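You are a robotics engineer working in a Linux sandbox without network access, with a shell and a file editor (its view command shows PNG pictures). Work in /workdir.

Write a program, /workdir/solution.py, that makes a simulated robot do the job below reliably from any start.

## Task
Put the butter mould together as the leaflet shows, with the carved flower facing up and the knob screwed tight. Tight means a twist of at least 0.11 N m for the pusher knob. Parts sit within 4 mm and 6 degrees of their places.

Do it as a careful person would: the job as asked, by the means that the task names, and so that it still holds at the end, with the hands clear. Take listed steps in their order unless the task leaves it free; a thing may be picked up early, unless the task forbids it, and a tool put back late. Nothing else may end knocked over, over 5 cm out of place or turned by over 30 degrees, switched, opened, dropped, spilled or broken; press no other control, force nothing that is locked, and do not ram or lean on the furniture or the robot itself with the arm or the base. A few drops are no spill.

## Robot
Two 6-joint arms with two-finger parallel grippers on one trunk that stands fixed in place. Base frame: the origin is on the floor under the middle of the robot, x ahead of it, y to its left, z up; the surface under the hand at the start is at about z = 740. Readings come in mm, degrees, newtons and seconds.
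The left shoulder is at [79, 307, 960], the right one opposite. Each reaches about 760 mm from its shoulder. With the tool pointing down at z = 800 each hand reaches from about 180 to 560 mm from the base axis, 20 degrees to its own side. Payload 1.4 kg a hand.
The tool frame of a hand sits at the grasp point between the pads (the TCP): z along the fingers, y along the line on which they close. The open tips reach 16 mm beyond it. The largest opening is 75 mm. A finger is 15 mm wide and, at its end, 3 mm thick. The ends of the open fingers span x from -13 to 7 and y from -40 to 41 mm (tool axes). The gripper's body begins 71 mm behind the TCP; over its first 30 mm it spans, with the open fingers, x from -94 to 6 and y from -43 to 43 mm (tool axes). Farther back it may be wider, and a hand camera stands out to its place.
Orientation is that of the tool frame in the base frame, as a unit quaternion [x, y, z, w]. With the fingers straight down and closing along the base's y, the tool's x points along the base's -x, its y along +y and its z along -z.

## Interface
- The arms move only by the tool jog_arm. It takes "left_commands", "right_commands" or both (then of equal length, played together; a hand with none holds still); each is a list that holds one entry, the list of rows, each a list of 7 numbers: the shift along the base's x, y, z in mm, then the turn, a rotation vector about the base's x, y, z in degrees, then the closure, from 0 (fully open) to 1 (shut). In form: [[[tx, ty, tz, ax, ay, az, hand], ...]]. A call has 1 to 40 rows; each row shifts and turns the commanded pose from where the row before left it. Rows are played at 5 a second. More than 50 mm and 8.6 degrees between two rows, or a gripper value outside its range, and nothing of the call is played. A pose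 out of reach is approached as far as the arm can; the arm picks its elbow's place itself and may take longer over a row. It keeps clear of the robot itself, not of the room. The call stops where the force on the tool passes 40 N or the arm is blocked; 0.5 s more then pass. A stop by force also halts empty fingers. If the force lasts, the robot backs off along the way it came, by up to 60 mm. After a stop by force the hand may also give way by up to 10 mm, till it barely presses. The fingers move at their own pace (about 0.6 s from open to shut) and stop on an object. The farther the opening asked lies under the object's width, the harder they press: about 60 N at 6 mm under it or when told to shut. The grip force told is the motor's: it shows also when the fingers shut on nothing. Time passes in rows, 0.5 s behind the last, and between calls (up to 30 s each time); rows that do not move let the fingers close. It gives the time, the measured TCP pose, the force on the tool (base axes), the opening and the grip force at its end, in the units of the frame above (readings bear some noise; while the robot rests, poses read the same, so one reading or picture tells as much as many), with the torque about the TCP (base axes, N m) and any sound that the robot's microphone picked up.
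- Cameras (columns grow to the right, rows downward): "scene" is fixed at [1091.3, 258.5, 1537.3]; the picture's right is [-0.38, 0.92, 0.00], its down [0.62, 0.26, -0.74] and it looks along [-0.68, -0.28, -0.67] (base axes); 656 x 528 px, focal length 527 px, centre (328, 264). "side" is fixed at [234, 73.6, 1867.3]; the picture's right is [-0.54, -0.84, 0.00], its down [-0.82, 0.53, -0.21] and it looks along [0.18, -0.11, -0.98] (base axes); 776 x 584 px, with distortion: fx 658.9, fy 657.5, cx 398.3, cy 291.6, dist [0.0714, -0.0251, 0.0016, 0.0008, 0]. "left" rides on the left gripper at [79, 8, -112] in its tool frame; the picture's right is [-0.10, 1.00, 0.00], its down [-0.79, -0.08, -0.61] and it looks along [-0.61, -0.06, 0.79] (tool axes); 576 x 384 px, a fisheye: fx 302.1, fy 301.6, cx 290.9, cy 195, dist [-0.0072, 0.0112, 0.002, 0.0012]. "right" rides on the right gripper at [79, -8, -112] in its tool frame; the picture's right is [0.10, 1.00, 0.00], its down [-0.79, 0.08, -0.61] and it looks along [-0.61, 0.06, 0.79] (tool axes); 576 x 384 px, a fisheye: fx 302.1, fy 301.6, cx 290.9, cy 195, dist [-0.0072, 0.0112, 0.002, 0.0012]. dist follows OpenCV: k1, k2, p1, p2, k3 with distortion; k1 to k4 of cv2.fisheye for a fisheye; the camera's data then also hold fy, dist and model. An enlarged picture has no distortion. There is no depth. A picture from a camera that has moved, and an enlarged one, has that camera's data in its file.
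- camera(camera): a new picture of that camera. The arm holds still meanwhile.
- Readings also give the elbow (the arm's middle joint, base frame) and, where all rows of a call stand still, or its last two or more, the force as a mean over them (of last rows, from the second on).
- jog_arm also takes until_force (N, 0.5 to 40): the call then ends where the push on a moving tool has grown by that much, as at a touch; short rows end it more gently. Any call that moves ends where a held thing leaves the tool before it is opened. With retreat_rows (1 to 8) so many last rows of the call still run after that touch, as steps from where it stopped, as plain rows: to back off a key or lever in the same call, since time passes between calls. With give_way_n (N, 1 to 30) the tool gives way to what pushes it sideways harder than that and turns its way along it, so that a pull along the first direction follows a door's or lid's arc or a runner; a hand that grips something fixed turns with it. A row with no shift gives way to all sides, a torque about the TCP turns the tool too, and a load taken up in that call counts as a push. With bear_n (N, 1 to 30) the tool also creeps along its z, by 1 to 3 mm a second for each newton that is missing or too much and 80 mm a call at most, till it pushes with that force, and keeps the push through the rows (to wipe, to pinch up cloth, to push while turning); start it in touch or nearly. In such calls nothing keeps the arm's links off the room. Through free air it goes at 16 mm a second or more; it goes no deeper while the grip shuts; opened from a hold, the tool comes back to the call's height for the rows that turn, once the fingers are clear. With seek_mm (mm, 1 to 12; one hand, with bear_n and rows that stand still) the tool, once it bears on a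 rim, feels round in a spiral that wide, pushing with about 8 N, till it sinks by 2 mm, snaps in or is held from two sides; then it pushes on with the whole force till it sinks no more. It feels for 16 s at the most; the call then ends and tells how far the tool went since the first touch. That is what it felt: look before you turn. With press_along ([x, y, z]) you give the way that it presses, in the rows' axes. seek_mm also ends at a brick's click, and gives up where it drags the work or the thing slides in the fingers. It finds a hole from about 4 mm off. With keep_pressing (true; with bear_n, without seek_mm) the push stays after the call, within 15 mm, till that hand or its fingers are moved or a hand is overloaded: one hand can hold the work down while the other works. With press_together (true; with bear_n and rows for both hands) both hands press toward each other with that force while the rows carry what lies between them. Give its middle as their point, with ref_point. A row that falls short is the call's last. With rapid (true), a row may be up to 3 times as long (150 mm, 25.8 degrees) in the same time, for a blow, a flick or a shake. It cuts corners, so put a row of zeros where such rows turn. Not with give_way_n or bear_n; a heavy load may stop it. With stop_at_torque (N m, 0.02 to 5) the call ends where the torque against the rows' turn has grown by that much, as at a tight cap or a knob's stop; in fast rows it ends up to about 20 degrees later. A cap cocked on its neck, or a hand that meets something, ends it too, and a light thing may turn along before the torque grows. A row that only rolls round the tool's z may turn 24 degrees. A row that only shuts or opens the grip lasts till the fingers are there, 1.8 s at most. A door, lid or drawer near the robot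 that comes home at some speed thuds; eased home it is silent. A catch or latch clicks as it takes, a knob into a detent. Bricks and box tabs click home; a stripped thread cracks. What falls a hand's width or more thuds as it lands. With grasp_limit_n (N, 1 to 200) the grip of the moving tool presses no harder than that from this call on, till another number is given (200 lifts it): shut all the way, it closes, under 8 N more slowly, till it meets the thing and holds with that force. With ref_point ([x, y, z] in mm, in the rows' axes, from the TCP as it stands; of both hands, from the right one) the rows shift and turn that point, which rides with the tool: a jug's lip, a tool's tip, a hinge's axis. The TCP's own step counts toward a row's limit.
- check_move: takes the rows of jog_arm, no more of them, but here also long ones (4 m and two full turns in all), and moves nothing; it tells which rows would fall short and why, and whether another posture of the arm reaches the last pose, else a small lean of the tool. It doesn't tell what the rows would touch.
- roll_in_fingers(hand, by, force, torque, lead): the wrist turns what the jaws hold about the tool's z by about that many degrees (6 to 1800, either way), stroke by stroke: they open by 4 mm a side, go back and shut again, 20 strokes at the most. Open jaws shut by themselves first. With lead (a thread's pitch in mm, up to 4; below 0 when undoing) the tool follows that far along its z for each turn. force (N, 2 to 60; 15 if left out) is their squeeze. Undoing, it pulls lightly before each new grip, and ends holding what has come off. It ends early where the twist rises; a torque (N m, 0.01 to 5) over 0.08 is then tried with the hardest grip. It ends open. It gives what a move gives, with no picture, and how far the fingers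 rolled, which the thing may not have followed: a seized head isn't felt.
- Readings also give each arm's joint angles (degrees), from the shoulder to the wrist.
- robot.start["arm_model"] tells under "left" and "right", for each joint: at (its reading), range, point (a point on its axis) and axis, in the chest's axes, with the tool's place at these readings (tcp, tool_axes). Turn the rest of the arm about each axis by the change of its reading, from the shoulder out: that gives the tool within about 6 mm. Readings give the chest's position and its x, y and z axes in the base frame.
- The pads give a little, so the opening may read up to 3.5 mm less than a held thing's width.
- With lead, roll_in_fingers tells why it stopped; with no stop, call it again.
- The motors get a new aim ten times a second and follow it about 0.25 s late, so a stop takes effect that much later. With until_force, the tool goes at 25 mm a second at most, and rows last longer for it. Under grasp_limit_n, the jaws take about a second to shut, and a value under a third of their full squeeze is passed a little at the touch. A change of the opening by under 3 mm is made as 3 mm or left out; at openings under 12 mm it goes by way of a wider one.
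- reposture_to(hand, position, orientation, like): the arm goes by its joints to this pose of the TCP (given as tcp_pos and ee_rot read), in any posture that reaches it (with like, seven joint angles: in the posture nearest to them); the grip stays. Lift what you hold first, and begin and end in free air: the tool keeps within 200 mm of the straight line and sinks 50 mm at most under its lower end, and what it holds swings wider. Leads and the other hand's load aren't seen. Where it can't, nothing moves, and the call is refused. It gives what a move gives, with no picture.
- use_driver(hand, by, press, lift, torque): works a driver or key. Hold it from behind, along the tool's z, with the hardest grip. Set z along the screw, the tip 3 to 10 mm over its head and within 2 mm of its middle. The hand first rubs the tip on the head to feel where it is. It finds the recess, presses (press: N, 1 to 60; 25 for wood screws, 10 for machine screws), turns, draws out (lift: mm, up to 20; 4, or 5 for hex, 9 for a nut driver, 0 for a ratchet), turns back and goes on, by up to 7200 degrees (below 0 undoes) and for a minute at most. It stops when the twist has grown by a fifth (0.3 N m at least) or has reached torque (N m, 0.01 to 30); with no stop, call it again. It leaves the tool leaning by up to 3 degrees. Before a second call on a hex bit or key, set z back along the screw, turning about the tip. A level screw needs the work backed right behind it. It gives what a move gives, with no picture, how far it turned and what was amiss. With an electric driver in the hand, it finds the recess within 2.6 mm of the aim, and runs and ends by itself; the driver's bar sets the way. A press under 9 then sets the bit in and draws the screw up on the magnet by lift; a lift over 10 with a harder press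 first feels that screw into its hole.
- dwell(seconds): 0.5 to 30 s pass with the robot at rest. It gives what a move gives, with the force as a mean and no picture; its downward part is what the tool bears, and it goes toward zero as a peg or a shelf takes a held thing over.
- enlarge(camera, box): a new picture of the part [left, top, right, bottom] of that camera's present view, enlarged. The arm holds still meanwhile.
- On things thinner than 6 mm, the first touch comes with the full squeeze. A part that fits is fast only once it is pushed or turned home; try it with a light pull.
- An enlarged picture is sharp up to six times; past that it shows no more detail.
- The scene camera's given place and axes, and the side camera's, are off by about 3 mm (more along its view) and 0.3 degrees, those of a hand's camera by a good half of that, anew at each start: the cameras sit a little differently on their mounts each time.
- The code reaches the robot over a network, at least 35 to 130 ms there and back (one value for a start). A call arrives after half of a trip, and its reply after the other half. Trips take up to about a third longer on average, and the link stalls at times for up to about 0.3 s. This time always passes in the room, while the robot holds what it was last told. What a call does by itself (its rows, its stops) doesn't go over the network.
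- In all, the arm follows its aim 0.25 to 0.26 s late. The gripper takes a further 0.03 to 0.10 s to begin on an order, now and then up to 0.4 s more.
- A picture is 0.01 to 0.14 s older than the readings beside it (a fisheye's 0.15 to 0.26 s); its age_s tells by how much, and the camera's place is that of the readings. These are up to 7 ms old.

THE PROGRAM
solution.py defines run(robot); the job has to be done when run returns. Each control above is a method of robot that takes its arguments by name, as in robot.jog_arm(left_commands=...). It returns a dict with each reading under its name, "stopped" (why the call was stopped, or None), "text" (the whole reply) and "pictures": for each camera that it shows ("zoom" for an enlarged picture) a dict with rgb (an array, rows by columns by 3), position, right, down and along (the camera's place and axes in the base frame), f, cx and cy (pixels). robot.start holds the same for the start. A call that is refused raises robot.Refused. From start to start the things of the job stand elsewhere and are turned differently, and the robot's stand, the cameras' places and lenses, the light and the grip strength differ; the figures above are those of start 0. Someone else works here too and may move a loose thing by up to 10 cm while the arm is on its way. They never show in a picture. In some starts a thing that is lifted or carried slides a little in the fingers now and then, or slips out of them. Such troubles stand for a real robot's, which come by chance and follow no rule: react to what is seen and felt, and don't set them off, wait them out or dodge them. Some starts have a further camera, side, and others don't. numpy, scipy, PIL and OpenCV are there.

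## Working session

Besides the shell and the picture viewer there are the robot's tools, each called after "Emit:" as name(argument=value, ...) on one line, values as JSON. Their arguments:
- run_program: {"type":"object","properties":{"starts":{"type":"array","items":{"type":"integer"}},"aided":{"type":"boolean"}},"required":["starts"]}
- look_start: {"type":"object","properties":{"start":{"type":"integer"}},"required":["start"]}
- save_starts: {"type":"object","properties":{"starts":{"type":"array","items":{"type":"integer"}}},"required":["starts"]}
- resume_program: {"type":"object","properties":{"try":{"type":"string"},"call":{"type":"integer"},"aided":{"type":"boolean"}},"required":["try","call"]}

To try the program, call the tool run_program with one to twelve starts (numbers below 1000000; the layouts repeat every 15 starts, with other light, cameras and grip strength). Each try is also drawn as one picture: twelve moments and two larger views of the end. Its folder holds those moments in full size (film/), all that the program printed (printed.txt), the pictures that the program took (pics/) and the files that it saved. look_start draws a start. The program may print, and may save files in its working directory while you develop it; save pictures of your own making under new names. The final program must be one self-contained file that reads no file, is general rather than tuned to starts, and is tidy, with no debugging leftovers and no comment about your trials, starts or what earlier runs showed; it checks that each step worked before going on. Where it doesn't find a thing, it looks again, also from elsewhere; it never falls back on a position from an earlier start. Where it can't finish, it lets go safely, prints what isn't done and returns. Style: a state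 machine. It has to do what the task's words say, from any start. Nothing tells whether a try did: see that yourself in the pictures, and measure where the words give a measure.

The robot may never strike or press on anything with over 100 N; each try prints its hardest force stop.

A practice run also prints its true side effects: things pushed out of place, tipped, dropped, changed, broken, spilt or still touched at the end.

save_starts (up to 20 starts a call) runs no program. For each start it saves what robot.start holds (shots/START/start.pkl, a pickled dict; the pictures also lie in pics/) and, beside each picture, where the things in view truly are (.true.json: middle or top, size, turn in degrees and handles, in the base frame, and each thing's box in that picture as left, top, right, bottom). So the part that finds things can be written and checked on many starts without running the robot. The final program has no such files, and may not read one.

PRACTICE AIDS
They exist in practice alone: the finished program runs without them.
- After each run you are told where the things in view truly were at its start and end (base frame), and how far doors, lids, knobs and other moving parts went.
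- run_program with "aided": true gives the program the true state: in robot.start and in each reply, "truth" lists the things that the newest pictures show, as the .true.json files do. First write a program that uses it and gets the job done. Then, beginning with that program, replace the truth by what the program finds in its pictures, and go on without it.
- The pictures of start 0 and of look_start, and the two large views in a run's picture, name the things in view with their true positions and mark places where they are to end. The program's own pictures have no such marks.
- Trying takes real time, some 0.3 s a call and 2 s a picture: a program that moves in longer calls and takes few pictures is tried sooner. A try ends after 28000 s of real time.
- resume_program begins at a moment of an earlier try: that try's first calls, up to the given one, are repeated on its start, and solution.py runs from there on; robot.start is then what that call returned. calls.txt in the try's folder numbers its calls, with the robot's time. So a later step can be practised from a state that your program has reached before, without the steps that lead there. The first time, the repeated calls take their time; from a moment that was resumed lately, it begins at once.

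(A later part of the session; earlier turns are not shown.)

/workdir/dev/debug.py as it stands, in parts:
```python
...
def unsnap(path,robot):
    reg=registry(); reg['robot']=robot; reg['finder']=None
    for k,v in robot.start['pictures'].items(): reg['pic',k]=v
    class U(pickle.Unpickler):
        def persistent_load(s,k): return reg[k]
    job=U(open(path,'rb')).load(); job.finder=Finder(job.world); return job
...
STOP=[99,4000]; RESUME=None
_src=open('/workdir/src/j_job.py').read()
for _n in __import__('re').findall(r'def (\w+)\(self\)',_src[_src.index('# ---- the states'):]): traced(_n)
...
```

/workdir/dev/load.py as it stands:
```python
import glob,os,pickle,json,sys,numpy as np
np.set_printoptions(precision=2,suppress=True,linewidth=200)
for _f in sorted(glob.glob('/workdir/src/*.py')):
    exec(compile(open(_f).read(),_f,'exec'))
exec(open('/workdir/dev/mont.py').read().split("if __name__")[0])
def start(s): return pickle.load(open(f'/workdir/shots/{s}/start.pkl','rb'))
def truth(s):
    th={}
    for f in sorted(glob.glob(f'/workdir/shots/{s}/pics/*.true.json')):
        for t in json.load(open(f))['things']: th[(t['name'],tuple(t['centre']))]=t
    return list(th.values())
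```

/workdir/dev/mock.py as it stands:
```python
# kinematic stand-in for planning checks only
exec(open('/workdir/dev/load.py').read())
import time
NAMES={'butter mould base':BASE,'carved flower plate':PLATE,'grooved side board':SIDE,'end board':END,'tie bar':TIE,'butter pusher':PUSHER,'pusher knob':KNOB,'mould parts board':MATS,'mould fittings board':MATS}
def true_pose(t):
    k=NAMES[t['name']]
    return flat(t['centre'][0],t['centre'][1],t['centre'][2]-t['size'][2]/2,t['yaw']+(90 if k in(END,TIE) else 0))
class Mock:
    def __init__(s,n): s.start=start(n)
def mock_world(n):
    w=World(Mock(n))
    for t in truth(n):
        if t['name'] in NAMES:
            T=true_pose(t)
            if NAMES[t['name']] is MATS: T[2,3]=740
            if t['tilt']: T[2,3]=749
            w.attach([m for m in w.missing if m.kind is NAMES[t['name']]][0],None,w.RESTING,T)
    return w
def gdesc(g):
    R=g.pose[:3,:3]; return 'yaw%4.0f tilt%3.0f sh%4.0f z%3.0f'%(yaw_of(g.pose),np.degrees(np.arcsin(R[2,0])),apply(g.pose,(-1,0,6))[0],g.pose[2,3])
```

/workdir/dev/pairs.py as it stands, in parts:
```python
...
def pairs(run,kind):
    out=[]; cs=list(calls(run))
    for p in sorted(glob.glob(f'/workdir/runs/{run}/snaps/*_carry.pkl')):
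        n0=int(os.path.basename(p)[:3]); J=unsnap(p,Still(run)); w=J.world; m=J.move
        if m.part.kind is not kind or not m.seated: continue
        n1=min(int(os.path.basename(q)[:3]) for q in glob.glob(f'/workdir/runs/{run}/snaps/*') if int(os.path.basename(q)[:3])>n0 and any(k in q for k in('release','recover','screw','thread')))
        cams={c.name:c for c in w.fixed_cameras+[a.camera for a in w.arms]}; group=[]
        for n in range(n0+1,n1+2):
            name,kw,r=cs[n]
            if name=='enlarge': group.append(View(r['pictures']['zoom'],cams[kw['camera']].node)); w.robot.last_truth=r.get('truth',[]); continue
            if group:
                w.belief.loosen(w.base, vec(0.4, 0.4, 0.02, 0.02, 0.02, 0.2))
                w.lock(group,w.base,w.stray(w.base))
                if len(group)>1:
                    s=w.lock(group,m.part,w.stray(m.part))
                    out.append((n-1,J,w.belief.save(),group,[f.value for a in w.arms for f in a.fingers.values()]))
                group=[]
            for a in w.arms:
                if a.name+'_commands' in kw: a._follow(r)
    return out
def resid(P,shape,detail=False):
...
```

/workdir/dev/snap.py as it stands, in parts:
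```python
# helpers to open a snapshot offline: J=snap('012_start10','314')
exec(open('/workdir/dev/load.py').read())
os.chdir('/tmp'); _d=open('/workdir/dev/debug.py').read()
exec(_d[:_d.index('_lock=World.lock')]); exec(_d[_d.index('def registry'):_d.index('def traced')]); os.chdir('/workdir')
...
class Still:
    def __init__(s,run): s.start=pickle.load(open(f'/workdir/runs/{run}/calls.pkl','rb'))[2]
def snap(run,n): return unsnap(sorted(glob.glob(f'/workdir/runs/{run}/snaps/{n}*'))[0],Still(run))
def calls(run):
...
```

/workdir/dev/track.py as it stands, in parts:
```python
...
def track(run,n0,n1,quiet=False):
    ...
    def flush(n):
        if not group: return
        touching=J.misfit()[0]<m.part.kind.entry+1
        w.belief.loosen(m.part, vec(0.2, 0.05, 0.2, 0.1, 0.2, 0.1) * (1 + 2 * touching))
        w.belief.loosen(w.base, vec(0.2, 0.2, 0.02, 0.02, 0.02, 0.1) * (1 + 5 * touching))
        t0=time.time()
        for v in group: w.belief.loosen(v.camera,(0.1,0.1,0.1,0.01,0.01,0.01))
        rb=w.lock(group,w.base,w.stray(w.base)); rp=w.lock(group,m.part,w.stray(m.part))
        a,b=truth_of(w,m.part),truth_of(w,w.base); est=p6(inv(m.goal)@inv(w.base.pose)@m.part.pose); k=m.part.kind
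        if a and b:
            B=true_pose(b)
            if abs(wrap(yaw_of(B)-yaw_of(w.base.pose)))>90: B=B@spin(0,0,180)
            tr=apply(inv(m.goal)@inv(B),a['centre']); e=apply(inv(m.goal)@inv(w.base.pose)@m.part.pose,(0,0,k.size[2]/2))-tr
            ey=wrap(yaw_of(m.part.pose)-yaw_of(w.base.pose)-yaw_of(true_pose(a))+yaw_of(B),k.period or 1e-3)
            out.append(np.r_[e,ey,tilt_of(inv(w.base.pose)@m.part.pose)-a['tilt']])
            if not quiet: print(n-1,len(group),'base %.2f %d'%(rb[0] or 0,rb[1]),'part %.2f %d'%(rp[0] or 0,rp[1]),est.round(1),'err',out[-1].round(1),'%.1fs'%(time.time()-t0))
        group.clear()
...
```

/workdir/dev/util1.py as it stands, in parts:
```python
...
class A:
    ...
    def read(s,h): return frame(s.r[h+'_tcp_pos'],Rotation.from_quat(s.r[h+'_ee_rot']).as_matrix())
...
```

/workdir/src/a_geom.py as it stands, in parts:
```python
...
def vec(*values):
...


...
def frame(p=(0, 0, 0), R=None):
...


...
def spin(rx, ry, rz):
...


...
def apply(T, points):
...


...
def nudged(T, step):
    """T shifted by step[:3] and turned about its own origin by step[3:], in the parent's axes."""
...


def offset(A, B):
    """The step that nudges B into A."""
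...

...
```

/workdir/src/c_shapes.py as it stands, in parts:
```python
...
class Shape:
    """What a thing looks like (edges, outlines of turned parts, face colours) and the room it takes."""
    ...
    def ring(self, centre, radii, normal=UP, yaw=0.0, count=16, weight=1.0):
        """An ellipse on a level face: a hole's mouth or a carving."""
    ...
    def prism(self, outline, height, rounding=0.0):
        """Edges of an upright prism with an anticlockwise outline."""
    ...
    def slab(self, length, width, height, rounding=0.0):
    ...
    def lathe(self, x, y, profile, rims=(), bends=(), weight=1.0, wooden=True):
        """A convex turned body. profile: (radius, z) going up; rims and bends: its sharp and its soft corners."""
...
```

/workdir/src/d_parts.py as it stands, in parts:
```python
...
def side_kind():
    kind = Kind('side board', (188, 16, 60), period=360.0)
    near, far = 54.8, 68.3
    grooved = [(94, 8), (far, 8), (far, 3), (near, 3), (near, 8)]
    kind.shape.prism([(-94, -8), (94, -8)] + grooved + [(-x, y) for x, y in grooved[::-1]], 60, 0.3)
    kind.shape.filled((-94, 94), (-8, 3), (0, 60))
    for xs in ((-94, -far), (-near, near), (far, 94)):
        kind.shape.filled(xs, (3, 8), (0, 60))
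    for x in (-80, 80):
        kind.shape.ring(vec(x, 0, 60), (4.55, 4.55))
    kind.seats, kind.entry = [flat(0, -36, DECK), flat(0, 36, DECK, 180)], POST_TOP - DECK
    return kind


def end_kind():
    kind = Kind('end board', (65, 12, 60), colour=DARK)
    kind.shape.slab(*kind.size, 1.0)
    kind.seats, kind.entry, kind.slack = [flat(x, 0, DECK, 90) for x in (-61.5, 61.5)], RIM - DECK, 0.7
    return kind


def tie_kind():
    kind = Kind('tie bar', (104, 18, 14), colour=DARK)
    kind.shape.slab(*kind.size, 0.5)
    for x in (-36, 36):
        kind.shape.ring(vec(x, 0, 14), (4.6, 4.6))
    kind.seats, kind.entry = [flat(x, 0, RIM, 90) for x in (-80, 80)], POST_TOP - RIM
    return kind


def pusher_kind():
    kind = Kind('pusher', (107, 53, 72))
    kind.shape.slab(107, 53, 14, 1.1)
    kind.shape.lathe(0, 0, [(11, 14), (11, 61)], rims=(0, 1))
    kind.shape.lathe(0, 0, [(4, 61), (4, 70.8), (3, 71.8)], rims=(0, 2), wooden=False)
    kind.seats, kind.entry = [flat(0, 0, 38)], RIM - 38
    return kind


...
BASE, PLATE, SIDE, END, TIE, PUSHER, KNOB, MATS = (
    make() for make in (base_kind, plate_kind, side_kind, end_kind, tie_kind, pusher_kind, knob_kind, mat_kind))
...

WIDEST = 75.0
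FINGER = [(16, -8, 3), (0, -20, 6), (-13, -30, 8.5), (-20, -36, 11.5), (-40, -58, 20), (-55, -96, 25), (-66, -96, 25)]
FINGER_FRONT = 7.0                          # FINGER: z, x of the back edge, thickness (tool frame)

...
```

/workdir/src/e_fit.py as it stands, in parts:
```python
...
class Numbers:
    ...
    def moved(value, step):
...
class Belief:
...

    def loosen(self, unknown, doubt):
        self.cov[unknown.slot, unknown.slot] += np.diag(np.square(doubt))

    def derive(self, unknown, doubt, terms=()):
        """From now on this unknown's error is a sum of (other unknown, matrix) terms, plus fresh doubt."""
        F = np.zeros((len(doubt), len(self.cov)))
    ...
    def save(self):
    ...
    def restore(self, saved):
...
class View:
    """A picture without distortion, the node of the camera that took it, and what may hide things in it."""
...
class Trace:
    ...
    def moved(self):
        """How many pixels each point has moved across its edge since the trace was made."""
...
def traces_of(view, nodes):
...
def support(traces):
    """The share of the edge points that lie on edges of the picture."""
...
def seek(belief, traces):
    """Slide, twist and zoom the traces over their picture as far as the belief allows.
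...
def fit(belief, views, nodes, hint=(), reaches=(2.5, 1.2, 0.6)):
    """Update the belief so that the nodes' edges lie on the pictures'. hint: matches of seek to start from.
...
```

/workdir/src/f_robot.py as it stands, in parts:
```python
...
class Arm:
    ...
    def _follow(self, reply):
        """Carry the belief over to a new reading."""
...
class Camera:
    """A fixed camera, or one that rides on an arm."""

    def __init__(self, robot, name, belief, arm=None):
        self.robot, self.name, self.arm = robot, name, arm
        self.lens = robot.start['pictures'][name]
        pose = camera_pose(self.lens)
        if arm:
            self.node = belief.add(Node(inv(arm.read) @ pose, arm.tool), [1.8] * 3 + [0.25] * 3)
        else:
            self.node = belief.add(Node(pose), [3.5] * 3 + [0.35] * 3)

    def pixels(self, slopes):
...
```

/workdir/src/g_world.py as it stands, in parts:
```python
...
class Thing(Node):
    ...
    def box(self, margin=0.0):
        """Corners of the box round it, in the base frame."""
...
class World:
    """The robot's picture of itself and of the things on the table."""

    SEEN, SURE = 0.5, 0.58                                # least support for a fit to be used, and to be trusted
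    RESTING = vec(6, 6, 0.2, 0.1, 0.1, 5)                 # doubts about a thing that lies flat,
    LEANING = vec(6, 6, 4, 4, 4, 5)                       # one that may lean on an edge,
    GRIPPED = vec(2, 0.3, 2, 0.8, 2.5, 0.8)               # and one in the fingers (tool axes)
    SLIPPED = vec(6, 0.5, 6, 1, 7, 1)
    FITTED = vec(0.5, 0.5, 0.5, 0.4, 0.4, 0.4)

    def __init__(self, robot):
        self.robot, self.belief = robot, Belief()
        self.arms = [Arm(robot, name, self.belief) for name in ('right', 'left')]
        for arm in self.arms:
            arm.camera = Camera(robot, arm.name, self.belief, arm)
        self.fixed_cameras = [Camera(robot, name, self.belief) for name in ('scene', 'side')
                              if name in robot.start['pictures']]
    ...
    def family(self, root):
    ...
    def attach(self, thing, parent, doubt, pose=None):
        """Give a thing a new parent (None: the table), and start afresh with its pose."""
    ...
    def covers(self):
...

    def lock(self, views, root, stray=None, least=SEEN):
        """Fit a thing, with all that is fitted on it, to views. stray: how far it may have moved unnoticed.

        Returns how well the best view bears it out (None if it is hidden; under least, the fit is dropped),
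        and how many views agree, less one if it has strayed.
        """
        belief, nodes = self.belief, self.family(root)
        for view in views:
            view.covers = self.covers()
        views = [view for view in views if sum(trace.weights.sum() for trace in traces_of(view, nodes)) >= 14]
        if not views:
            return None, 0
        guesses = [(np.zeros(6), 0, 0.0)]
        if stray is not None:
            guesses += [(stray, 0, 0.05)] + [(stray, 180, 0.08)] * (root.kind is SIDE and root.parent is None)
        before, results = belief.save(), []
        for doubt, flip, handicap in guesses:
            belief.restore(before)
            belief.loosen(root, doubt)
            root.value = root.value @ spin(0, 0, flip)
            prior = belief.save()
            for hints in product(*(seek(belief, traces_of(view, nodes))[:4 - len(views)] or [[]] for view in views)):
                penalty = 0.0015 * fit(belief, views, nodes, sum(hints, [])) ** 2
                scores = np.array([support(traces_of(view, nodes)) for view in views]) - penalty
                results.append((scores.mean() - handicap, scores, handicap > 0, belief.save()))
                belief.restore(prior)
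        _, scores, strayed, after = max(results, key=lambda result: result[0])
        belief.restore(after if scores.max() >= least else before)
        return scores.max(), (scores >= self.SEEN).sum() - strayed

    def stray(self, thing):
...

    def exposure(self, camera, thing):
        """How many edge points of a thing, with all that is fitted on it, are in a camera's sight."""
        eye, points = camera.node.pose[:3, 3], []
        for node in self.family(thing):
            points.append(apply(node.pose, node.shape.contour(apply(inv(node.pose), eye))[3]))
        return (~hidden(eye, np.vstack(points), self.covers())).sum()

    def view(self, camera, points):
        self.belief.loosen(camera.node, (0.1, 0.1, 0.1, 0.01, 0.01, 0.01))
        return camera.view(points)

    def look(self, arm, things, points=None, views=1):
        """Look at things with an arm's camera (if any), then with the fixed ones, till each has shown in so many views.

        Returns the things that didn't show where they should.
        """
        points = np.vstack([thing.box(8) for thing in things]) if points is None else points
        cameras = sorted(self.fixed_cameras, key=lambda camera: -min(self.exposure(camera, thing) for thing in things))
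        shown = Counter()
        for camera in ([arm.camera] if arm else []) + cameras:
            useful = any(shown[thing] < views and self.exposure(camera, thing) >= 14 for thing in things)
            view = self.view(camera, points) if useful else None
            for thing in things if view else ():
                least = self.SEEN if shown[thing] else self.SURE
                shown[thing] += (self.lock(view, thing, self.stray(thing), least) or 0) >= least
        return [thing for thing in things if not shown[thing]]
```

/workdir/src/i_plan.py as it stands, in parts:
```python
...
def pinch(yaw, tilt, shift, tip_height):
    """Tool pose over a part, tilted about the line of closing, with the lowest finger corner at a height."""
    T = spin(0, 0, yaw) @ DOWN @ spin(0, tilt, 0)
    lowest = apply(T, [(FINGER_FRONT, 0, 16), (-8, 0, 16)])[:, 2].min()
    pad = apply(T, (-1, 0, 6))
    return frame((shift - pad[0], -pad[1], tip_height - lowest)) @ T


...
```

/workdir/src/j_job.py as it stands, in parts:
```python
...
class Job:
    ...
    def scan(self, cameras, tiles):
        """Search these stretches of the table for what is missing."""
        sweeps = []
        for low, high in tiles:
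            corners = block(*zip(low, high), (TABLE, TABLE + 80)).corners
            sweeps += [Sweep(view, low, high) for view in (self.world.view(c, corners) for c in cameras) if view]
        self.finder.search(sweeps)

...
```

```bash
cd /workdir && cat > /tmp/e.py <<'EOF'
exec(open('/workdir/dev/pairs.py').read())
np.set_printoptions(precision=3)
from scipy.optimize import minimize
def side(L,T,H,r):
    s=Shape(); near,far=54.8,68.3; x,y=L/2,T/2
    grooved = [(x, y), (far, y), (far, 3), (near, 3), (near, y)]
    s.prism([(-x, -y), (x, -y)] + grooved + [(-a, b) for a, b in grooved[::-1]], H, max(r,0.001))
    s.solids=SIDE.shape.solids
    for x in (-80, 80): s.ring(vec(x, 0, H), (4.55, 4.55))
    return s
def tie(L,T,H,r):
    s=Shape(); s.slab(L,T,H,max(r,0.001))
    for x in (-36, 36): s.ring(vec(x, 0, H), (4.6, 4.6))
    return s
def pusher(L,T,H,r):
    s=Shape(); s.slab(L,T,H,max(r,0.001))
    s.lathe(0, 0, [(11, 14), (11, 61)], rims=(0, 1))
    s.lathe(0, 0, [(4, 61), (4, 70.8), (3, 71.8)], rims=(0, 2), wooden=False)
    return s
for name in sys.argv[1:]:
    kind,mk,x0={'side':(SIDE,side,[188,16,60,0.3]),'tie':(TIE,tie,[104,18,14,0.5]),'pusher':(PUSHER,pusher,[107,53,14,1.1])}[name]
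    P=pairs('012_start10',kind)+pairs('012_start11',kind); P=P[::1+len(P)//14]
    x0=np.array(x0,float); print(name,len(P),'now',resid(P,mk(*x0)),flush=True)
    r=minimize(lambda x:-resid(P,mk(*x)).mean(),x0,method='Nelder-Mead',options=dict(initial_simplex=np.vstack([x0,x0+np.diag([-0.6,-0.3,-0.4,0.5])]),maxfev=60))
    print(name,r.x,resid(P,mk(*r.x)),flush=True)
EOF
export OMP_NUM_THREADS=1 OPENBLAS_NUM_THREADS=1; (python3 /tmp/e.py side > /tmp/a.txt 2>&1 & python3 /tmp/e.py tie pusher > /tmp/b.txt 2>&1; wait); cat /tmp/a.txt /tmp/b.txt
```

```text
side 10 now [0.762 0.743]
side [188.164  15.983  59.748   0.76 ] [0.769 0.762]
tie 8 now [0.749 0.846]
tie [103.715  17.687  13.761   0.494] [0.786 0.869]
pusher 6 now [0.613 0.722]
pusher [107.358  53.276  14.927   1.641] [0.657 0.746]
```

```bash
cd /workdir && cat > dev/sub.py <<'EOF'
def sub(path, old, new):
    path='/workdir/src/'+path; s=open(path).read(); assert s.count(old)==1, (path, s.count(old), old); open(path,'w').write(s.replace(old,new))
def between(path, a, b, new):
    path='/workdir/src/'+path; s=open(path).read(); i=s.index(a); j=s.index(b,i) if b else len(s); open(path,'w').write(s[:i]+new+s[j:])
EOF
python3 - <<'EOF'
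exec(open('/workdir/dev/sub.py').read())
sub('d_parts.py',"    kind.shape.slab(*kind.size, 1.0)\n","    kind.shape.slab(64.4, 12.2, 59.5, 1.7)\n")
sub('d_parts.py',"    kind.shape.slab(*kind.size, 0.5)\n","    kind.shape.slab(103.8, 17.8, 13.8, 0.6)\n")
sub('d_parts.py',"grooved[::-1]], 60, 0.3)","grooved[::-1]], 59.8, 0.5)")
sub('d_parts.py',"kind.shape.slab(107, 53, 14, 1.1)","kind.shape.slab(107.2, 53.2, 14.5, 1.5)")
between('g_world.py','    def look(self',None,'''    def look(self, arm, things, points=None, views=1):
        """Look at things with an arm's camera (if any), then with the fixed ones, till so many views agree on each.

        Returns the things that didn't show where they should.
        """
        points = np.vstack([thing.box(8) for thing in things]) if points is None else points
        exposures = {camera: [self.exposure(camera, thing) for thing in things] for camera in self.fixed_cameras}
        cameras = [camera for camera in self.fixed_cameras if max(exposures[camera]) >= 14]
        cameras = ([arm.camera] if arm else []) + sorted(cameras, key=lambda camera: -min(exposures[camera]))
        for camera in cameras:
            self.belief.loosen(camera.node, camera.WOBBLE)
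        before, taken, unseen = self.belief.save(), [], things
        for camera in cameras:
            taken += filter(None, [camera.view(points)])
            if len(taken) >= views or camera is cameras[-1]:
                self.belief.restore(before)
                scores, agreeing = zip(*(self.lock(taken, thing, self.stray(thing), self.SURE) for thing in things))
                unseen = [thing for thing, score in zip(things, scores) if (score or 0) < self.SURE]
                if not unseen and min(agreeing) >= views:
                    break
        return unseen
''')
between('g_world.py','    def view(self, camera, points)','    def look(self','')
sub('f_robot.py','''    """A fixed camera, or one that rides on an arm."""
''','''    """A fixed camera, or one that rides on an arm."""

    WOBBLE = vec(0.1, 0.1, 0.1, 0.01, 0.01, 0.01)         # error that is new in every picture
''')
sub('j_job.py',"(self.world.view(c, corners) for c in cameras)","(camera.view(corners) for camera in cameras)")
EOF
export OMP_NUM_THREADS=1 OPENBLAS_NUM_THREADS=1; (python3 dev/track.py 012_start10 106 139 > /tmp/a.txt 2>&1 &  python3 dev/track.py 012_start10 151 198 > /tmp/b.txt 2>&1; wait); cat /tmp/a.txt /tmp/b.txt
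```

```text
109 2 base 0.74 2 part 0.80 2 [ -3.2  -2.5 106.4   0.1   0.7   0.9] err [ 1.3 -0.  -0.1 -0.1 -0.2] 1.1s
112 2 base 0.77 2 part 0.81 2 [-1.5 -2.2 64.7  0.2  0.4  1.5] err [ 0.7  0.3  0.2 -0.5 -0.6] 1.1s
114 1 base 0.78 1 part 0.68 0 [-0.2  0.6 65.   0.5 -1.2  2.3] err [ 0.2 -0.2  0.5 -0.8  0.3] 0.5s
116 1 base 0.76 1 part 0.74 1 [-1.4 -0.1 65.6 -0.3  0.2  0.2] err [ 0.8 -0.4  0.1 -0.8 -0.7] 0.5s
118 1 base 0.76 1 part 0.70 0 [ 0.6  0.2 67.6  0.3 -3.4  1.3] err [-0.1  0.5  9.   0.3 -0.6] 0.6s
121 2 base 0.77 2 part 0.66 1 [-6.5 -0.4 56.2 -1.   8.7  0.2] err [ 1.2 -0.4  0.3  0.1 -0.2] 1.1s
123 1 base 0.76 1 part 0.81 0 [-2.3 -0.2 66.5  0.7 -1.4  2. ] err [-0.9 -1.   3.   0.   0.5] 0.5s
125 1 base 0.77 1 part 0.82 1 [-1.5  0.  64.7  0.5 -2.1  0.8] err [-1.5 -0.7  2.2 -0.2  2.1] 0.5s
128 2 base 0.76 2 part 0.78 1 [ 1.1  0.9 61.6 -0.1 -0.2  0.3] err [ 1.1 -0.6  0.1  0.3  0.2] 1.1s
130 1 base 0.78 1 part 0.83 0 [-1.3  1.1 65.8  0.6  0.8  1.3] err [-0.8 -0.7  1.3 -0.7 -0. ] 0.5s
132 1 base 0.75 1 part 0.82 1 [-2.5 -1.7 66.1 -0.1  0.3 -0.3] err [-0.2 -1.2  1.6 -0.3 -0.7] 0.5s
135 1 base 0.75 1 part 0.83 0 [-1.6 -0.7 55.9 -0.7  2.   0. ] err [ 1.5 -0.9  3.4 -1.   1.1] 0.5s
137 1 base 0.74 1 part 0.78 0 [-3.6 -0.2 25.5 -0.6  4.1  0.4] err [-0.4 -0.4  3.   0.3  3.1] 0.6s
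139 1 base 0.76 1 part 0.00 0 [-1.6 -0.3  2.6 -0.3  3.9  0.5] err [-0.5  0.3  2.1  0.5  3.9] 0.5s
rms [0.9 0.6 3.  0.5 1.5]
154 2 base 0.68 2 part 0.80 2 [  0.1  -1.9 108.8  -0.    0.1   0.4] err [ 0.1 -0.4 -0.7 -0.6  0.1] 1.1s
157 2 base 0.73 2 part 0.80 2 [-2.3 -1.1 65.4  0.2 -0.   1.9] err [-0.4 -0.7 -0.1 -0.1 -0.8] 1.0s
159 1 base 0.74 1 part 0.81 0 [ 1.2  0.4 64.   0.6 -0.6  1.7] err [-0.2 -0.4 -0.5 -0.3 -0.1] 0.5s
161 1 base 0.75 1 part 0.84 1 [-2.7  0.8 65.9  0.3 -0.   0.5] err [-0.8  0.2  0.4 -0.5 -0.7] 0.5s
164 2 base 0.76 2 part 0.81 2 [-1.6 -0.1 65.7 -0.3  0.2 -0.1] err [-0.5 -0.4  0.2 -0.1 -0.6] 1.0s
166 1 base 0.75 1 part 0.78 1 [-0.6  0.7 63.6  0.2 -0.5  1.9] err [ 0.1  0.2  0.1 -0.1  0.5] 0.5s
168 1 base 0.77 1 part 0.80 1 [-2.  -0.3 64.7 -0.   0.3  0.3] err [-0.9  0.2  0.2 -0.7 -0.7] 0.5s
170 1 base 0.77 1 part 0.69 0 [ 1.2  0.1 68.1  1.3 -5.8  0.2] err [-1.9 -0.1  9.5 -0.8  3. ] 0.6s
173 2 base 0.75 2 part 0.81 1 [-1.1 -0.8 65.6  0.2  0.6 -0.3] err [ 0.2 -0.3  0.1 -0.3 -0.4] 1.0s
175 1 base 0.76 1 part 0.84 0 [-2.4 -1.  66.8  0.3 -1.7  1.5] err [-2.4 -0.6  2.3 -0.5  1.8] 0.5s
177 1 base 0.76 1 part 0.77 0 [ 5.3  0.9 60.3  0.6 -3.8  0.4] err [-0.8  0.   0.8 -0.6 -1.2] 0.5s
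179 1 base 0.68 1 part 0.66 0 [ 2.8  0.5 57.7 -0.3 -1.6  0.7] err [-1.1  0.1  2.2  0.7 -8.3] 0.5s
182 2 base 0.71 1 part 0.84 1 [ 7.6 -0.4 55.8 -0.2 -8.5 -0.6] err [ 0.2  0.2 -1.   0.4 -0.5] 1.1s
184 1 base 0.78 1 part 0.80 0 [-0.7  2.1 64.8  1.  -0.3 -0.3] err [ 0.2  0.1  0.3 -0.3  0. ] 0.5s
186 1 base 0.78 1 part 0.83 1 [-0.5  0.2 66.3  0.5 -0.3  0.3] err [ 0.3 -0.6 -0.2  0.3 -0.4] 0.5s
189 2 base 0.79 2 part 0.82 2 [-1.5 -0.6 65.1  0.2  0.   0. ] err [ 0.5 -0.2 -0.4  0.   0.2] 0.9s
191 1 base 0.78 1 part 0.78 1 [-1.1  0.6 63.3  0.   0.6  0.5] err [ 0.2  0.1 -0.2  0.5 -0.4] 0.4s
193 1 base 0.75 1 part 0.83 1 [-0.6 -0.1 53.9 -0.  -0.   0.2] err [ 0.4 -0.5 -0.6  0.2  0.1] 0.5s
195 1 base 0.83 1 part 0.79 1 [-0.7  0.  22.7 -0.1 -0.3  0.4] err [ 0.1 -0.4  0.2  0.4  0.3] 0.6s
198 2 base 0.82 2 part 0.00 0 [-0.1  0.   0.1 -0.2 -0.1 -0. ] err [-0.1 -0.4 -0.4 -0.   0.2] 1.1s
rms [0.8 0.4 2.3 0.4 2.1]
```

```bash
cd /workdir && python3 - <<'EOF'
exec(open('/workdir/dev/sub.py').read())
sub('e_fit.py','''    def loosen(self, unknown, doubt):
        self.cov[unknown.slot, unknown.slot] += np.diag(np.square(doubt))
''','''    def loosen(self, unknown, doubt):
        """Add a doubt for each of its numbers, or a matrix of doubts: one column for each way it may have moved."""
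        ways = doubt if np.ndim(doubt) == 2 else np.diag(doubt)
        self.cov[unknown.slot, unknown.slot] += ways @ ways.T
''')
between('g_world.py','    def lock(self','    def exposure(self','''    def swivel(self, part, degrees):
        """The doubt about a held part that may have turned by so much between the pads."""
        return degrees * np.r_[np.radians(np.cross((0, 1, 0), part.value[:3, 3] - PAD)), 0, 1, 0][:, None]

    def strays(self, thing):
        """Where else a thing may have got to unnoticed: (pose in its parent's frame, doubt, handicap)."""
        if thing.parent is None:
            return [(thing.value, self.NUDGED, 0.05)] + [(thing.value @ spin(0, 0, 180), self.NUDGED, 0.08)] * (thing.kind is SIDE)
        if thing.parent is self.base:
            return [(thing.value, self.RAISED, 0.05)]
        turned = [frame(PAD) @ spin(0, angle, 0) @ frame(-PAD) @ thing.value for angle in (-10, -4.5, 4.5, 10)]
        return [(thing.value, self.SLIPPED, 0.08)] + [(pose, self.swivel(thing, 2.5), 0.04) for pose in turned]

    def lock(self, views, root, strays=(), least=SEEN):
        """Fit a thing, with all that is fitted on it, to views.

        Returns how well the best view bears it out (None if it is hidden; under least, the fit is dropped),
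        and how many views agree, less one if it has strayed.
        """
        belief, nodes = self.belief, self.family(root)
        for view in views:
            view.covers = self.covers()
        views = [view for view in views if sum(trace.weights.sum() for trace in traces_of(view, nodes)) >= 14]
        if not views:
            return None, 0
        before, results = belief.save(), []
        for pose, doubt, handicap in [(root.value, np.zeros(6), 0.0), *strays]:
            belief.restore(before)
            belief.loosen(root, doubt)
            root.value = pose
            prior = belief.save()
            for hints in product(*(seek(belief, traces_of(view, nodes))[:4 - len(views)] or [[]] for view in views)):
                penalty = 0.0015 * fit(belief, views, nodes, sum(hints, [])) ** 2
                scores = np.array([support(traces_of(view, nodes)) for view in views]) - penalty
                results.append((scores.mean() - handicap, scores, handicap > 0, belief.save()))
                belief.restore(prior)
        _, scores, strayed, after = max(results, key=lambda result: result[0])
        belief.restore(after if scores.max() >= least else before)
        return scores.max(), (scores >= self.SEEN).sum() - strayed

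''')
sub('g_world.py','self.stray(thing), self.SURE','self.strays(thing), self.SURE')
sub('g_world.py','''    SLIPPED = vec(6, 0.5, 6, 1, 7, 1)
''','''    SLIPPED = vec(6, 0.5, 6, 1, 5, 1)
    NUDGED = vec(10, 10, 0.3, 0.3, 0.3, 5)
    RAISED = vec(2, 2, 8, 3, 3, 2)
''')
sub('d_parts.py','WIDEST = 75.0\n','WIDEST = 75.0\nPAD = vec(-1, 0, 6)                         # the middle of the grip, in the tool frame\n')
sub('i_plan.py','pad = apply(T, (-1, 0, 6))','pad = apply(T, PAD)')
EOF
sed -i 's/w.stray(/w.strays(/g' dev/track.py dev/pairs.py
sed -i 's/^        t0=time.time()$/        t0=time.time(); w.belief.loosen(m.part,w.swivel(m.part,0.3+1.2*touching))\n        if os.environ.get("ONE"): del group[1:]/' dev/track.py
export OMP_NUM_THREADS=1 OPENBLAS_NUM_THREADS=1 ONE=1; (python3 dev/track.py 012_start10 106 139 > /tmp/a.txt 2>&1 &  python3 dev/track.py 012_start10 151 198 > /tmp/b.txt 2>&1; wait); cat /tmp/a.txt /tmp/b.txt
```

```text
109 1 base 0.73 1 part 0.85 0 [ -3.2  -2.1 106.6   0.    0.5   1.9] err [ 1.1  0.4  0.1  0.9 -0.5] 0.7s
112 1 base 0.77 1 part 0.71 1 [-1.7 -1.9 65.2  0.3 -0.1  2.4] err [ 0.3  0.5  0.7  0.4 -0.7] 0.6s
114 1 base 0.79 1 part 0.69 1 [-0.3  0.8 65.1  0.4 -1.2  3. ] err [0.2 0.1 0.6 0.  0.2] 0.6s
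116 1 base 0.77 1 part 0.72 1 [-1.5  0.1 65.8 -0.4  0.2  0.8] err [ 0.7 -0.2  0.3 -0.2 -0.5] 0.6s
118 1 base 0.76 1 part 0.67 0 [-3.  -0.5 58.9 -0.3  3.4  0.6] err [-0.2  0.2  0.3 -0.4 -0.6] 0.7s
121 1 base 0.79 1 part 0.73 1 [-8.1 -0.7 57.6 -1.   8.6  0.2] err [-0.5 -0.7  1.8  0.1 -0.3] 0.9s
123 1 base 0.78 1 part 0.82 0 [-3.9 -0.6 67.5  0.   0.8  1.9] err [-1.4 -1.1  4.  -0.1 -0.2] 0.6s
125 1 base 0.78 1 part 0.80 1 [-3.1 -0.4 65.7 -0.2  0.1  0.6] err [-1.9 -0.8  3.2 -0.4  0.2] 0.6s
128 1 base 0.77 1 part 0.74 1 [-1.7  0.3 64.8 -0.   0.1  0.1] err [-1.6 -1.2  3.3  0.1  0.1] 0.6s
130 1 base 0.79 1 part 0.74 1 [-2.5  0.9 67.8  0.7 -0.2  1.7] err [-2.5 -0.9  3.3 -0.3 -0.3] 0.6s
132 1 base 0.76 1 part 0.78 1 [-3.7 -1.9 68.3 -0.  -0.7 -0. ] err [-2.  -1.3  3.8 -0.  -0.3] 0.6s
135 1 base 0.76 1 part 0.78 1 [-2.9 -1.1 55.9 -0.7 -1.3  0.1] err [-1.5 -1.2  3.4 -0.8  0.4] 0.8s
137 1 base 0.74 1 part 0.79 0 [-4.7 -0.7 25.1 -0.9 -0.9  0.1] err [-4.  -0.8  2.6  0.1  0.2] 1.1s
139 1 base 0.75 1 part 0.88 1 [-3.5 -0.8  2.7 -0.5 -0.4  0.2] err [-4.6 -0.   2.2  0.2  0.6] 0.8s
rms [2.1 0.8 2.5 0.4 0.4]
154 1 base 0.70 1 part 0.84 0 [  1.   -1.5 108.5   0.1  -0.2   0.8] err [ 0.8  0.  -1.  -0.2  0.2] 0.8s
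157 1 base 0.71 1 part 0.80 1 [-2.  -0.8 65.4  0.4 -0.4  2.4] err [-0.3 -0.4 -0.1  0.4 -0.5] 0.7s
159 1 base 0.73 1 part 0.82 1 [ 1.4  0.6 63.8  0.6 -0.6  2. ] err [ 0.1 -0.3 -0.7  0.  -0.1] 0.7s
161 1 base 0.74 1 part 0.84 1 [-2.5  1.  65.7  0.3 -0.   0.7] err [-0.6  0.4  0.2 -0.3 -0.7] 0.7s
164 1 base 0.75 1 part 0.84 1 [-1.5  0.  65.9 -0.3 -0.1  0.1] err [-0.6 -0.3  0.4  0.1 -0.7] 0.7s
166 1 base 0.75 1 part 0.82 1 [-0.5  0.8 63.7  0.3 -0.7  2.1] err [0.  0.2 0.2 0.1 0.8] 0.7s
168 1 base 0.76 1 part 0.82 1 [-1.9 -0.3 64.7 -0.   0.1  0.4] err [-0.9  0.3  0.2 -0.6 -0.9] 0.7s
170 1 base 0.76 1 part 0.73 1 [-0.8 -0.2 58.2  0.1  2.3  0.3] err [ 0.3  0.3 -0.3 -0.7 -0.7] 0.7s
173 1 base 0.77 1 part 0.82 1 [-0.6 -0.7 65.7  0.2 -0.1 -0.2] err [ 0.2 -0.3  0.2 -0.2 -0.7] 0.7s
175 1 base 0.75 1 part 0.81 1 [-1.2 -0.6 64.4  0.1 -0.6  1.8] err [-0.6 -0.2 -0.1 -0.2  0.6] 0.6s
177 1 base 0.76 1 part 0.77 1 [ 6.9  1.2 59.5  0.8 -5.7  0.4] err [-0.1  0.2 -0.1 -0.6  0.8] 0.7s
179 1 base 0.69 1 part 0.80 0 [  9.1   0.9  54.9  -0.1 -10.1   0.5] err [ 0.8  0.4 -1.1  0.5  0.1] 0.9s
182 1 base 0.68 1 part 0.75 1 [ 7.5 -0.2 56.5 -0.1 -9.1 -0.2] err [-0.3  0.3 -0.4  0.8  0.1] 0.8s
184 1 base 0.77 1 part 0.80 1 [-0.6  2.3 64.7  1.  -0.3  0.1] err [ 0.3  0.3  0.2  0.  -0. ] 0.7s
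186 1 base 0.77 1 part 0.84 1 [-0.4  0.4 66.3  0.5 -0.3  0.7] err [ 0.4 -0.4 -0.2  0.7 -0.4] 0.6s
189 1 base 0.78 1 part 0.82 1 [-1.5 -0.5 65.4  0.2 -0.3  0.3] err [ 0.3 -0.1 -0.1  0.3  0.4] 0.7s
191 1 base 0.77 1 part 0.81 1 [-1.1  0.7 63.5  0.1  0.3  0.7] err [ 0.   0.1  0.   0.7 -0.7] 0.6s
193 1 base 0.75 1 part 0.83 1 [-0.7 -0.  54.  -0.  -0.1  0.3] err [ 0.3 -0.5 -0.5  0.3  0.1] 0.8s
195 1 base 0.84 1 part 0.79 1 [-1.1  0.1 22.8 -0.1 -0.2  0.4] err [-0.2 -0.4  0.3  0.4  0.2] 1.0s
198 1 base 0.81 1 part 0.79 1 [-0.9  0.1  0.7 -0.2 -0.1 -0.2] err [-0.9 -0.3  0.2 -0.2  0.2] 1.1s
rms [0.5 0.3 0.4 0.4 0.5]
```

```bash
cd /workdir && python3 - <<'EOF'
exec(open('/workdir/dev/sub.py').read())
sub('g_world.py','''        return [(thing.value, self.SLIPPED, 0.08)] + [(pose, self.swivel(thing, 2.5), 0.04) for pose in turned]
''','''        return [(thing.value, self.GRIPPED, 0.04), (thing.value, self.SLIPPED, 0.1),
                *((pose, self.swivel(thing, 2.5), 0.04) for pose in turned)]
''')
EOF
cat > dev/thresh.py <<'EOF'
exec(open('/workdir/dev/snap.py').read())
run=sys.argv[1]; cs=list(calls(run)); rng=np.random.default_rng(0)
ps=sorted(glob.glob(f'/workdir/runs/{run}/snaps/*'))
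for p in ps:
    n0=int(os.path.basename(p)[:3]); st=os.path.basename(p)[4:-4]
    if st not in('approach','grasp','carry','insert','release'): continue
    J=unsnap(p,Still(run)); w=J.world; m=J.move
    if st=='release':
        w.attach(m.part,w.base,vec(1.5,1.5,.5,.4,.4,.8) if m.part.kind is PUSHER else w.FITTED,w.base.pose@m.goal); w.belief.loosen(w.base,(1,1,0,0,0,0.5))
    thing=m.part if st in('approach','grasp') else w.base
    cams={c.name:c for c in w.fixed_cameras+[a.camera for a in w.arms]}; group=[]
    for n in range(n0+1,len(cs)):
        name,kw,r=cs[n]
        if name=='enlarge': group.append(View(r['pictures']['zoom'],cams[kw['camera']].node)); continue
        if group: break
        for a in w.arms:
            if a.name+'_commands' in kw: a._follow(r)
    for v in group:
        b=w.belief.save(); s=w.lock([v],thing,w.strays(thing))[0]; good=thing.pose; fs=[]
        for k in range(3):
            w.belief.restore(b); a=rng.uniform(0,6.3); d=rng.uniform(35,90)
            thing.value=nudged(thing.value,vec(d*np.cos(a),d*np.sin(a),0,0,0,rng.uniform(-25,25)))
            f=w.lock([v],thing,w.strays(thing),0)[0]
            fs.append('none' if f is None else '%.2f%s'%(f,'*' if np.linalg.norm(offset(thing.pose,good)[:3])<4 else ''))
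        w.belief.restore(b)
        print(n0,st,thing.kind.name[:6],len(w.family(thing)),[k for k,c in cams.items() if c.node is v.camera][0],'none' if s is None else '%.2f'%s,fs,flush=True)
EOF
export OMP_NUM_THREADS=1 OPENBLAS_NUM_THREADS=1; (python3 dev/thresh.py 012_start10 > /tmp/a.txt 2>&1 &  python3 dev/thresh.py 012_start11 > /tmp/b.txt 2>&1; wait); paste <(cut -c1-75 /tmp/a.txt | tr -d "'[],") <(cut -c1-75 /tmp/b.txt| tr -d "'[],") | column -t -s$'\t'
```

```text
bash: column: command not found
```

```bash
cd /workdir && paste -d'|' <(cut -c1-75 /tmp/a.txt | tr -d "'[],") <(cut -c1-75 /tmp/b.txt| tr -d "'[],")
```

```text
8 approach flower 1 left 0.98 0.30 0.10 0.25|8 approach flower 1 left 0.94 0.89 0.04 0.10
10 grasp flower 1 left 0.24 0.06 0.06 0.57|10 grasp flower 1 left 0.95 0.05 0.93* 0.22
10 grasp flower 1 scene 0.34 0.04 0.93 0.04|17 carry base b 1 left 0.71 0.32 0.30 0.12
10 grasp flower 1 side 0.09 0.20 0.35 0.20|17 carry base b 1 scene 0.75 0.30 none none
15 approach flower 1 right 0.32 0.09 0.15 0.07|17 carry base b 1 side 0.60 0.09 0.56* none
15 approach flower 1 scene 0.20 0.02 0.91 0.48|23 approach flower 1 left 0.94 0.26 0.15 0.04
15 approach flower 1 side 0.16 none 0.14 0.15|25 grasp flower 1 left 0.95 0.92* 0.25 0.90*
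15 approach flower 1 right 0.46 0.12 0.89 0.89|32 carry base b 1 left 0.71 0.37 0.16 0.15
15 approach flower 1 scene 0.23 0.03 0.04 0.24|32 carry base b 1 scene 0.67 0.13 0.16 0.17
15 approach flower 1 side 0.23 none none 0.49|40 insert base b 1 left 0.77 0.60 0.13 0.12
23 approach flower 1 left 0.97 0.13 0.07 0.13|42 release base b 2 left 0.75 0.10 0.09 0.04
26 grasp flower 1 left 0.96 0.19 0.21 0.26|45 approach side b 1 left 0.84 0.39 0.07 0.15
33 carry base b 1 left 0.69 0.14 0.07 0.13|47 grasp side b 1 left 0.79 0.38 0.12 0.15
33 carry base b 1 side 0.66 0.04 0.17 0.20|54 carry base b 2 left 0.77 0.09 0.69* 0.32
41 insert base b 1 left 0.70 0.35 0.76 0.15|54 carry base b 2 scene 0.79 0.22* 0.16 0.09
43 release base b 2 left 0.77 0.06 0.11 0.11|64 insert base b 2 left 0.77 0.10 0.33 0.05
46 approach side b 1 left 0.90 0.37 0.21 0.10|70 release base b 3 left 0.73 0.09 0.08 0.11
48 grasp side b 1 left 0.89 0.58 0.11 0.17|73 approach side b 1 left 0.74 0.48 0.12 0.31
55 carry base b 2 left 0.80 0.04 0.13 0.04|75 grasp side b 1 left 0.84 0.00 0.29 0.20
55 carry base b 2 side 0.65 0.62* 0.08 0.09|82 carry base b 3 left 0.74 0.30 0.08 0.20
61 insert base b 2 left 0.84 0.11 0.07 0.04|82 carry base b 3 scene 0.77 0.09 0.07 0.05
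67 release base b 3 left 0.77 0.06 0.01 0.07|96 insert base b 3 left 0.77 0.22 0.16 0.74*
70 approach side b 1 left 0.92 0.44 0.29 0.30|113 insert base b 3 left 0.77 0.18 0.04 0.21
72 grasp side b 1 left 0.85 0.19 0.43 0.43|130 insert base b 3 left 0.78 0.25 0.07 0.23
79 carry base b 3 left 0.81 0.08 0.13 0.77*|152 insert base b 3 left 0.78 0.17 0.07 0.74*
79 carry base b 3 side 0.76 0.05 0.18 0.14|158 release base b 4 left 0.74 0.12 0.12 0.30
87 insert base b 3 left 0.79 0.12 0.11 0.13|161 approach end bo 1 right 0.79 0.24 0.20 none
93 release base b 4 left 0.71 0.38 0.06 0.12|164 grasp end bo 1 right 0.77 0.53 none 0.21
96 approach end bo 1 right 0.83 0.35 0.34 none|171 carry base b 4 right 0.69 0.22 0.08 0.08
99 grasp end bo 1 right 0.86 0.76 0.36 0.30|171 carry base b 4 scene 0.76 0.07 0.71* 0.09
106 carry base b 4 right 0.73 0.07 0.02 0.12|181 insert base b 4 right 0.63 0.08 0.05 0.04
106 carry base b 4 scene 0.75 0.11 0.07 0.10|187 release base b 5 right 0.60 0.06 0.03 0.06
116 insert base b 4 right 0.74 0.73* 0.37 0.07|190 approach end bo 1 right 0.74 0.73* 0.73* 0.40
133 insert base b 4 right 0.74 0.17 0.13 0.03|192 grasp end bo 1 right 0.80 0.14 0.15 0.23
139 release base b 5 right 0.64 0.03 0.62* 0.14|199 carry base b 5 right 0.65 0.05 0.16 0.11
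142 approach end bo 1 right 0.85 0.03 0.06 0.46|199 carry base b 5 scene 0.76 0.07 0.13 0.11
144 grasp end bo 1 right 0.82 0.18 0.42 0.37|207 insert base b 5 right 0.61 0.04 0.16 0.46*
151 carry base b 5 right 0.70 0.18 0.21 0.26|215 release base b 6 right 0.54 0.06 0.03 0.53*
151 carry base b 5 scene 0.71 0.19 0.07 0.07|218 approach tie ba 1 right 0.81 0.63 0.18 0.15
168 insert base b 5 right 0.75 0.27 0.08 0.11|220 grasp tie ba 1 right 0.82 0.24 0.05 0.14
177 insert base b 5 right 0.71 0.11 0.05 0.17|227 carry base b 6 right 0.65 0.05 0.09 0.10
191 insert base b 5 right 0.74 0.08 0.05 0.72*|227 carry base b 6 scene 0.67 0.25 0.16 0.26
198 release base b 6 right 0.73 0.04 0.05 0.10|237 insert base b 6 right 0.69 0.11 0.21 0.08
201 approach tie ba 1 right 0.92 0.26 0.37 0.15|241 release base b 7 right 0.67 0.04 0.02 0.13
203 grasp tie ba 1 right 0.86 0.48 0.27 0.85*|244 approach tie ba 1 right 0.80 0.20* 0.17 0.79*
210 carry base b 6 right 0.71 0.11 0.06 0.13|246 grasp tie ba 1 right 0.80 0.12 0.16 none
210 carry base b 6 scene 0.68 0.04 0.07 0.10|253 carry base b 7 right 0.66 0.07 0.05 0.19
218 insert base b 6 right 0.75 0.22 none 0.12|253 carry base b 7 scene 0.70 0.20 0.04 0.26
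222 release base b 7 right 0.69 0.07 0.07 0.09|259 insert base b 7 right 0.67 0.05 0.15 0.06
225 approach tie ba 1 right 0.75 0.22 0.06 0.20|263 release base b 8 right 0.71 0.06 0.15 0.09
227 grasp tie ba 1 right 0.72 0.25 none 0.24|266 approach pusher 1 right 0.76 0.03 0.31 0.13
239 carry base b 7 right 0.73 0.08 0.04 0.05|268 grasp pusher 1 right 0.77 0.05 0.15 0.21
239 carry base b 7 scene 0.74 0.12 0.09 0.10|275 carry base b 8 right 0.70 0.04 0.05 0.06
245 insert base b 7 right 0.79 0.10 0.13 0.08|275 carry base b 8 scene 0.72 0.61* 0.17 0.12
249 release base b 8 right 0.71 0.10 0.10 0.09|284 insert base b 8 right 0.67 0.19 0.17 0.15
252 approach pusher 1 right 0.75 0.04 0.06 0.16|288 release base b 9 right 0.69 0.08 0.06 0.02
254 grasp pusher 1 right 0.81 0.07 0.02 0.27|291 approach knob 1 right 0.79 0.56 none 0.10
261 carry base b 8 right 0.70 0.06 0.09 0.10|293 grasp knob 1 right 0.79 0.11 none 0.04
261 carry base b 8 scene 0.73 0.72* 0.11 0.09|300 carry base b 9 right 0.68 0.66* 0.15 0.06
269 insert base b 8 right 0.72 0.12 0.58* 0.23|300 carry base b 9 scene 0.71 0.08 0.26 0.66*
274 release base b 9 right 0.69 0.13 0.06 0.13|330 release base b 10 right 0.48 0.07 0.06 0.08
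277 approach knob 1 right 0.63 0.08 0.13 0.07|330 release base b 10 scene 0.55 0.08 0.19 0.05
279 grasp knob 1 right 0.68 none 0.65* 0.66*|330 release base b 10 side 0.58 0.08 0.19 0.56*
287 carry base b 9 right 0.66 0.07 0.05 0.03|
287 carry base b 9 scene 0.68 0.15 0.05 0.05|
294 release base b 10 right none none none none|
297 approach knob 1 right 0.78 0.02 0.00 none|
299 grasp knob 1 right 0.69 none 0.10 0.06|
306 carry base b 9 right 0.70 0.07 0.10 0.06|
306 carry base b 9 side 0.65 0.62* 0.27 0.08|
333 release base b 10 right 0.52 0.06 0.28 0.01|
333 release base b 10 scene 0.61 0.58* 0.09 0.06|
```

```bash
cd /workdir && python3 - <<'EOF'
exec(open('/workdir/dev/mock.py').read())
for n in range(15):
    ts=truth(n); b=[t for t in ts if 'base' in t['name']][0]
    r=min(np.hypot(b['centre'][0]-60,b['centre'][1]-s*300) for s in(1,-1))
    far={}
    for t in ts:
        if t['name'] in NAMES and NAMES[t['name']] not in(MATS,BASE):
            k=NAMES[t['name']].name[:4]; far[k]=max(far.get(k,0),round(min(np.hypot(t['centre'][0]-60,t['centre'][1]-s*300) for s in(1,-1))))
    print(n,'base',b['centre'][:2],b['yaw'],'r',round(r),list(far.items()) if n==0 else sorted(far.items()),[(t['name'],t['centre'],t.get('size')) for t in ts if t['name'] not in NAMES])
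EOF
```

```text
0 base [426.0, -87.0] -133.0 r 423 [('flow', 407), ('side', 488), ('end ', 333), ('tie ', 587), ('push', 282), ('knob', 525)] [('yellow t-shirt', [571.0, 518.0, 772.0], None)]
1 base [358.0, -139.0] 1.0 r 339 [('end ', 371), ('flow', 439), ('knob', 491), ('push', 409), ('side', 527), ('tie ', 600)] [('yellow t-shirt', [571.0, 518.0, 772.0], None)]
2 base [395.0, -126.0] 13.0 r 377 [('end ', 420), ('flow', 499), ('knob', 575), ('push', 407), ('side', 586), ('tie ', 599)] [('yellow t-shirt', [621.0, 468.0, 772.0], None)]
3 base [401.0, -139.0] -152.0 r 377 [('end ', 422), ('flow', 479), ('knob', 605), ('push', 431), ('side', 585), ('tie ', 640)] [('yellow t-shirt', [621.0, 468.0, 772.0], None)]
4 base [371.0, -178.0] -178.0 r 334 [('end ', 399), ('flow', 476), ('knob', 584), ('push', 405), ('side', 533), ('tie ', 567)] [('yellow t-shirt', [571.0, 418.0, 772.0], None)]
5 base [393.0, -108.0] -154.0 r 384 [('end ', 377), ('flow', 408), ('knob', 502), ('push', 383), ('side', 508), ('tie ', 568)] [('yellow t-shirt', [571.0, 518.0, 772.0], None)]
6 base [489.0, -97.0] -130.0 r 475 [('end ', 431), ('flow', 452), ('knob', 635), ('push', 434), ('side', 530), ('tie ', 611)] [('yellow t-shirt', [671.0, 518.0, 772.0], None)]
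7 base [395.0, -190.0] 118.0 r 353 [('end ', 393), ('flow', 415), ('knob', 584), ('push', 431), ('side', 517), ('tie ', 576)] [('yellow t-shirt', [571.0, 418.0, 772.0], None)]
8 base [335.0, -204.0] 15.0 r 291 [('end ', 395), ('flow', 461), ('knob', 547), ('push', 376), ('side', 572), ('tie ', 611)] [('yellow t-shirt', [571.0, 418.0, 772.0], None)]
9 base [366.0, -194.0] 144.0 r 324 [('end ', 399), ('flow', 480), ('knob', 557), ('push', 373), ('side', 563), ('tie ', 568)] [('yellow t-shirt', [571.0, 418.0, 772.0], None)]
10 base [351.0, -179.0] 89.0 r 315 [('end ', 437), ('flow', 496), ('knob', 648), ('push', 447), ('side', 499), ('tie ', 581)] [('yellow t-shirt', [621.0, 468.0, 772.0], None)]
11 base [311.0, -142.0] 4.0 r 297 [('end ', 358), ('flow', 398), ('knob', 480), ('push', 390), ('side', 553), ('tie ', 523)] [('yellow t-shirt', [571.0, 518.0, 772.0], None)]
12 base [334.0, -175.0] -28.0 r 301 [('end ', 374), ('flow', 488), ('knob', 565), ('push', 396), ('side', 553), ('tie ', 598)] [('yellow t-shirt', [571.0, 418.0, 772.0], None)]
13 base [307.0, -181.0] 12.0 r 274 [('end ', 366), ('flow', 457), ('knob', 586), ('push', 413), ('side', 538), ('tie ', 544)] [('yellow t-shirt', [571.0, 418.0, 772.0], None)]
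14 base [415.0, -98.0] -150.0 r 408 [('end ', 472), ('flow', 451), ('knob', 599), ('push', 418), ('side', 591), ('tie ', 659)] [('yellow t-shirt', [671.0, 518.0, 772.0], None)]
```

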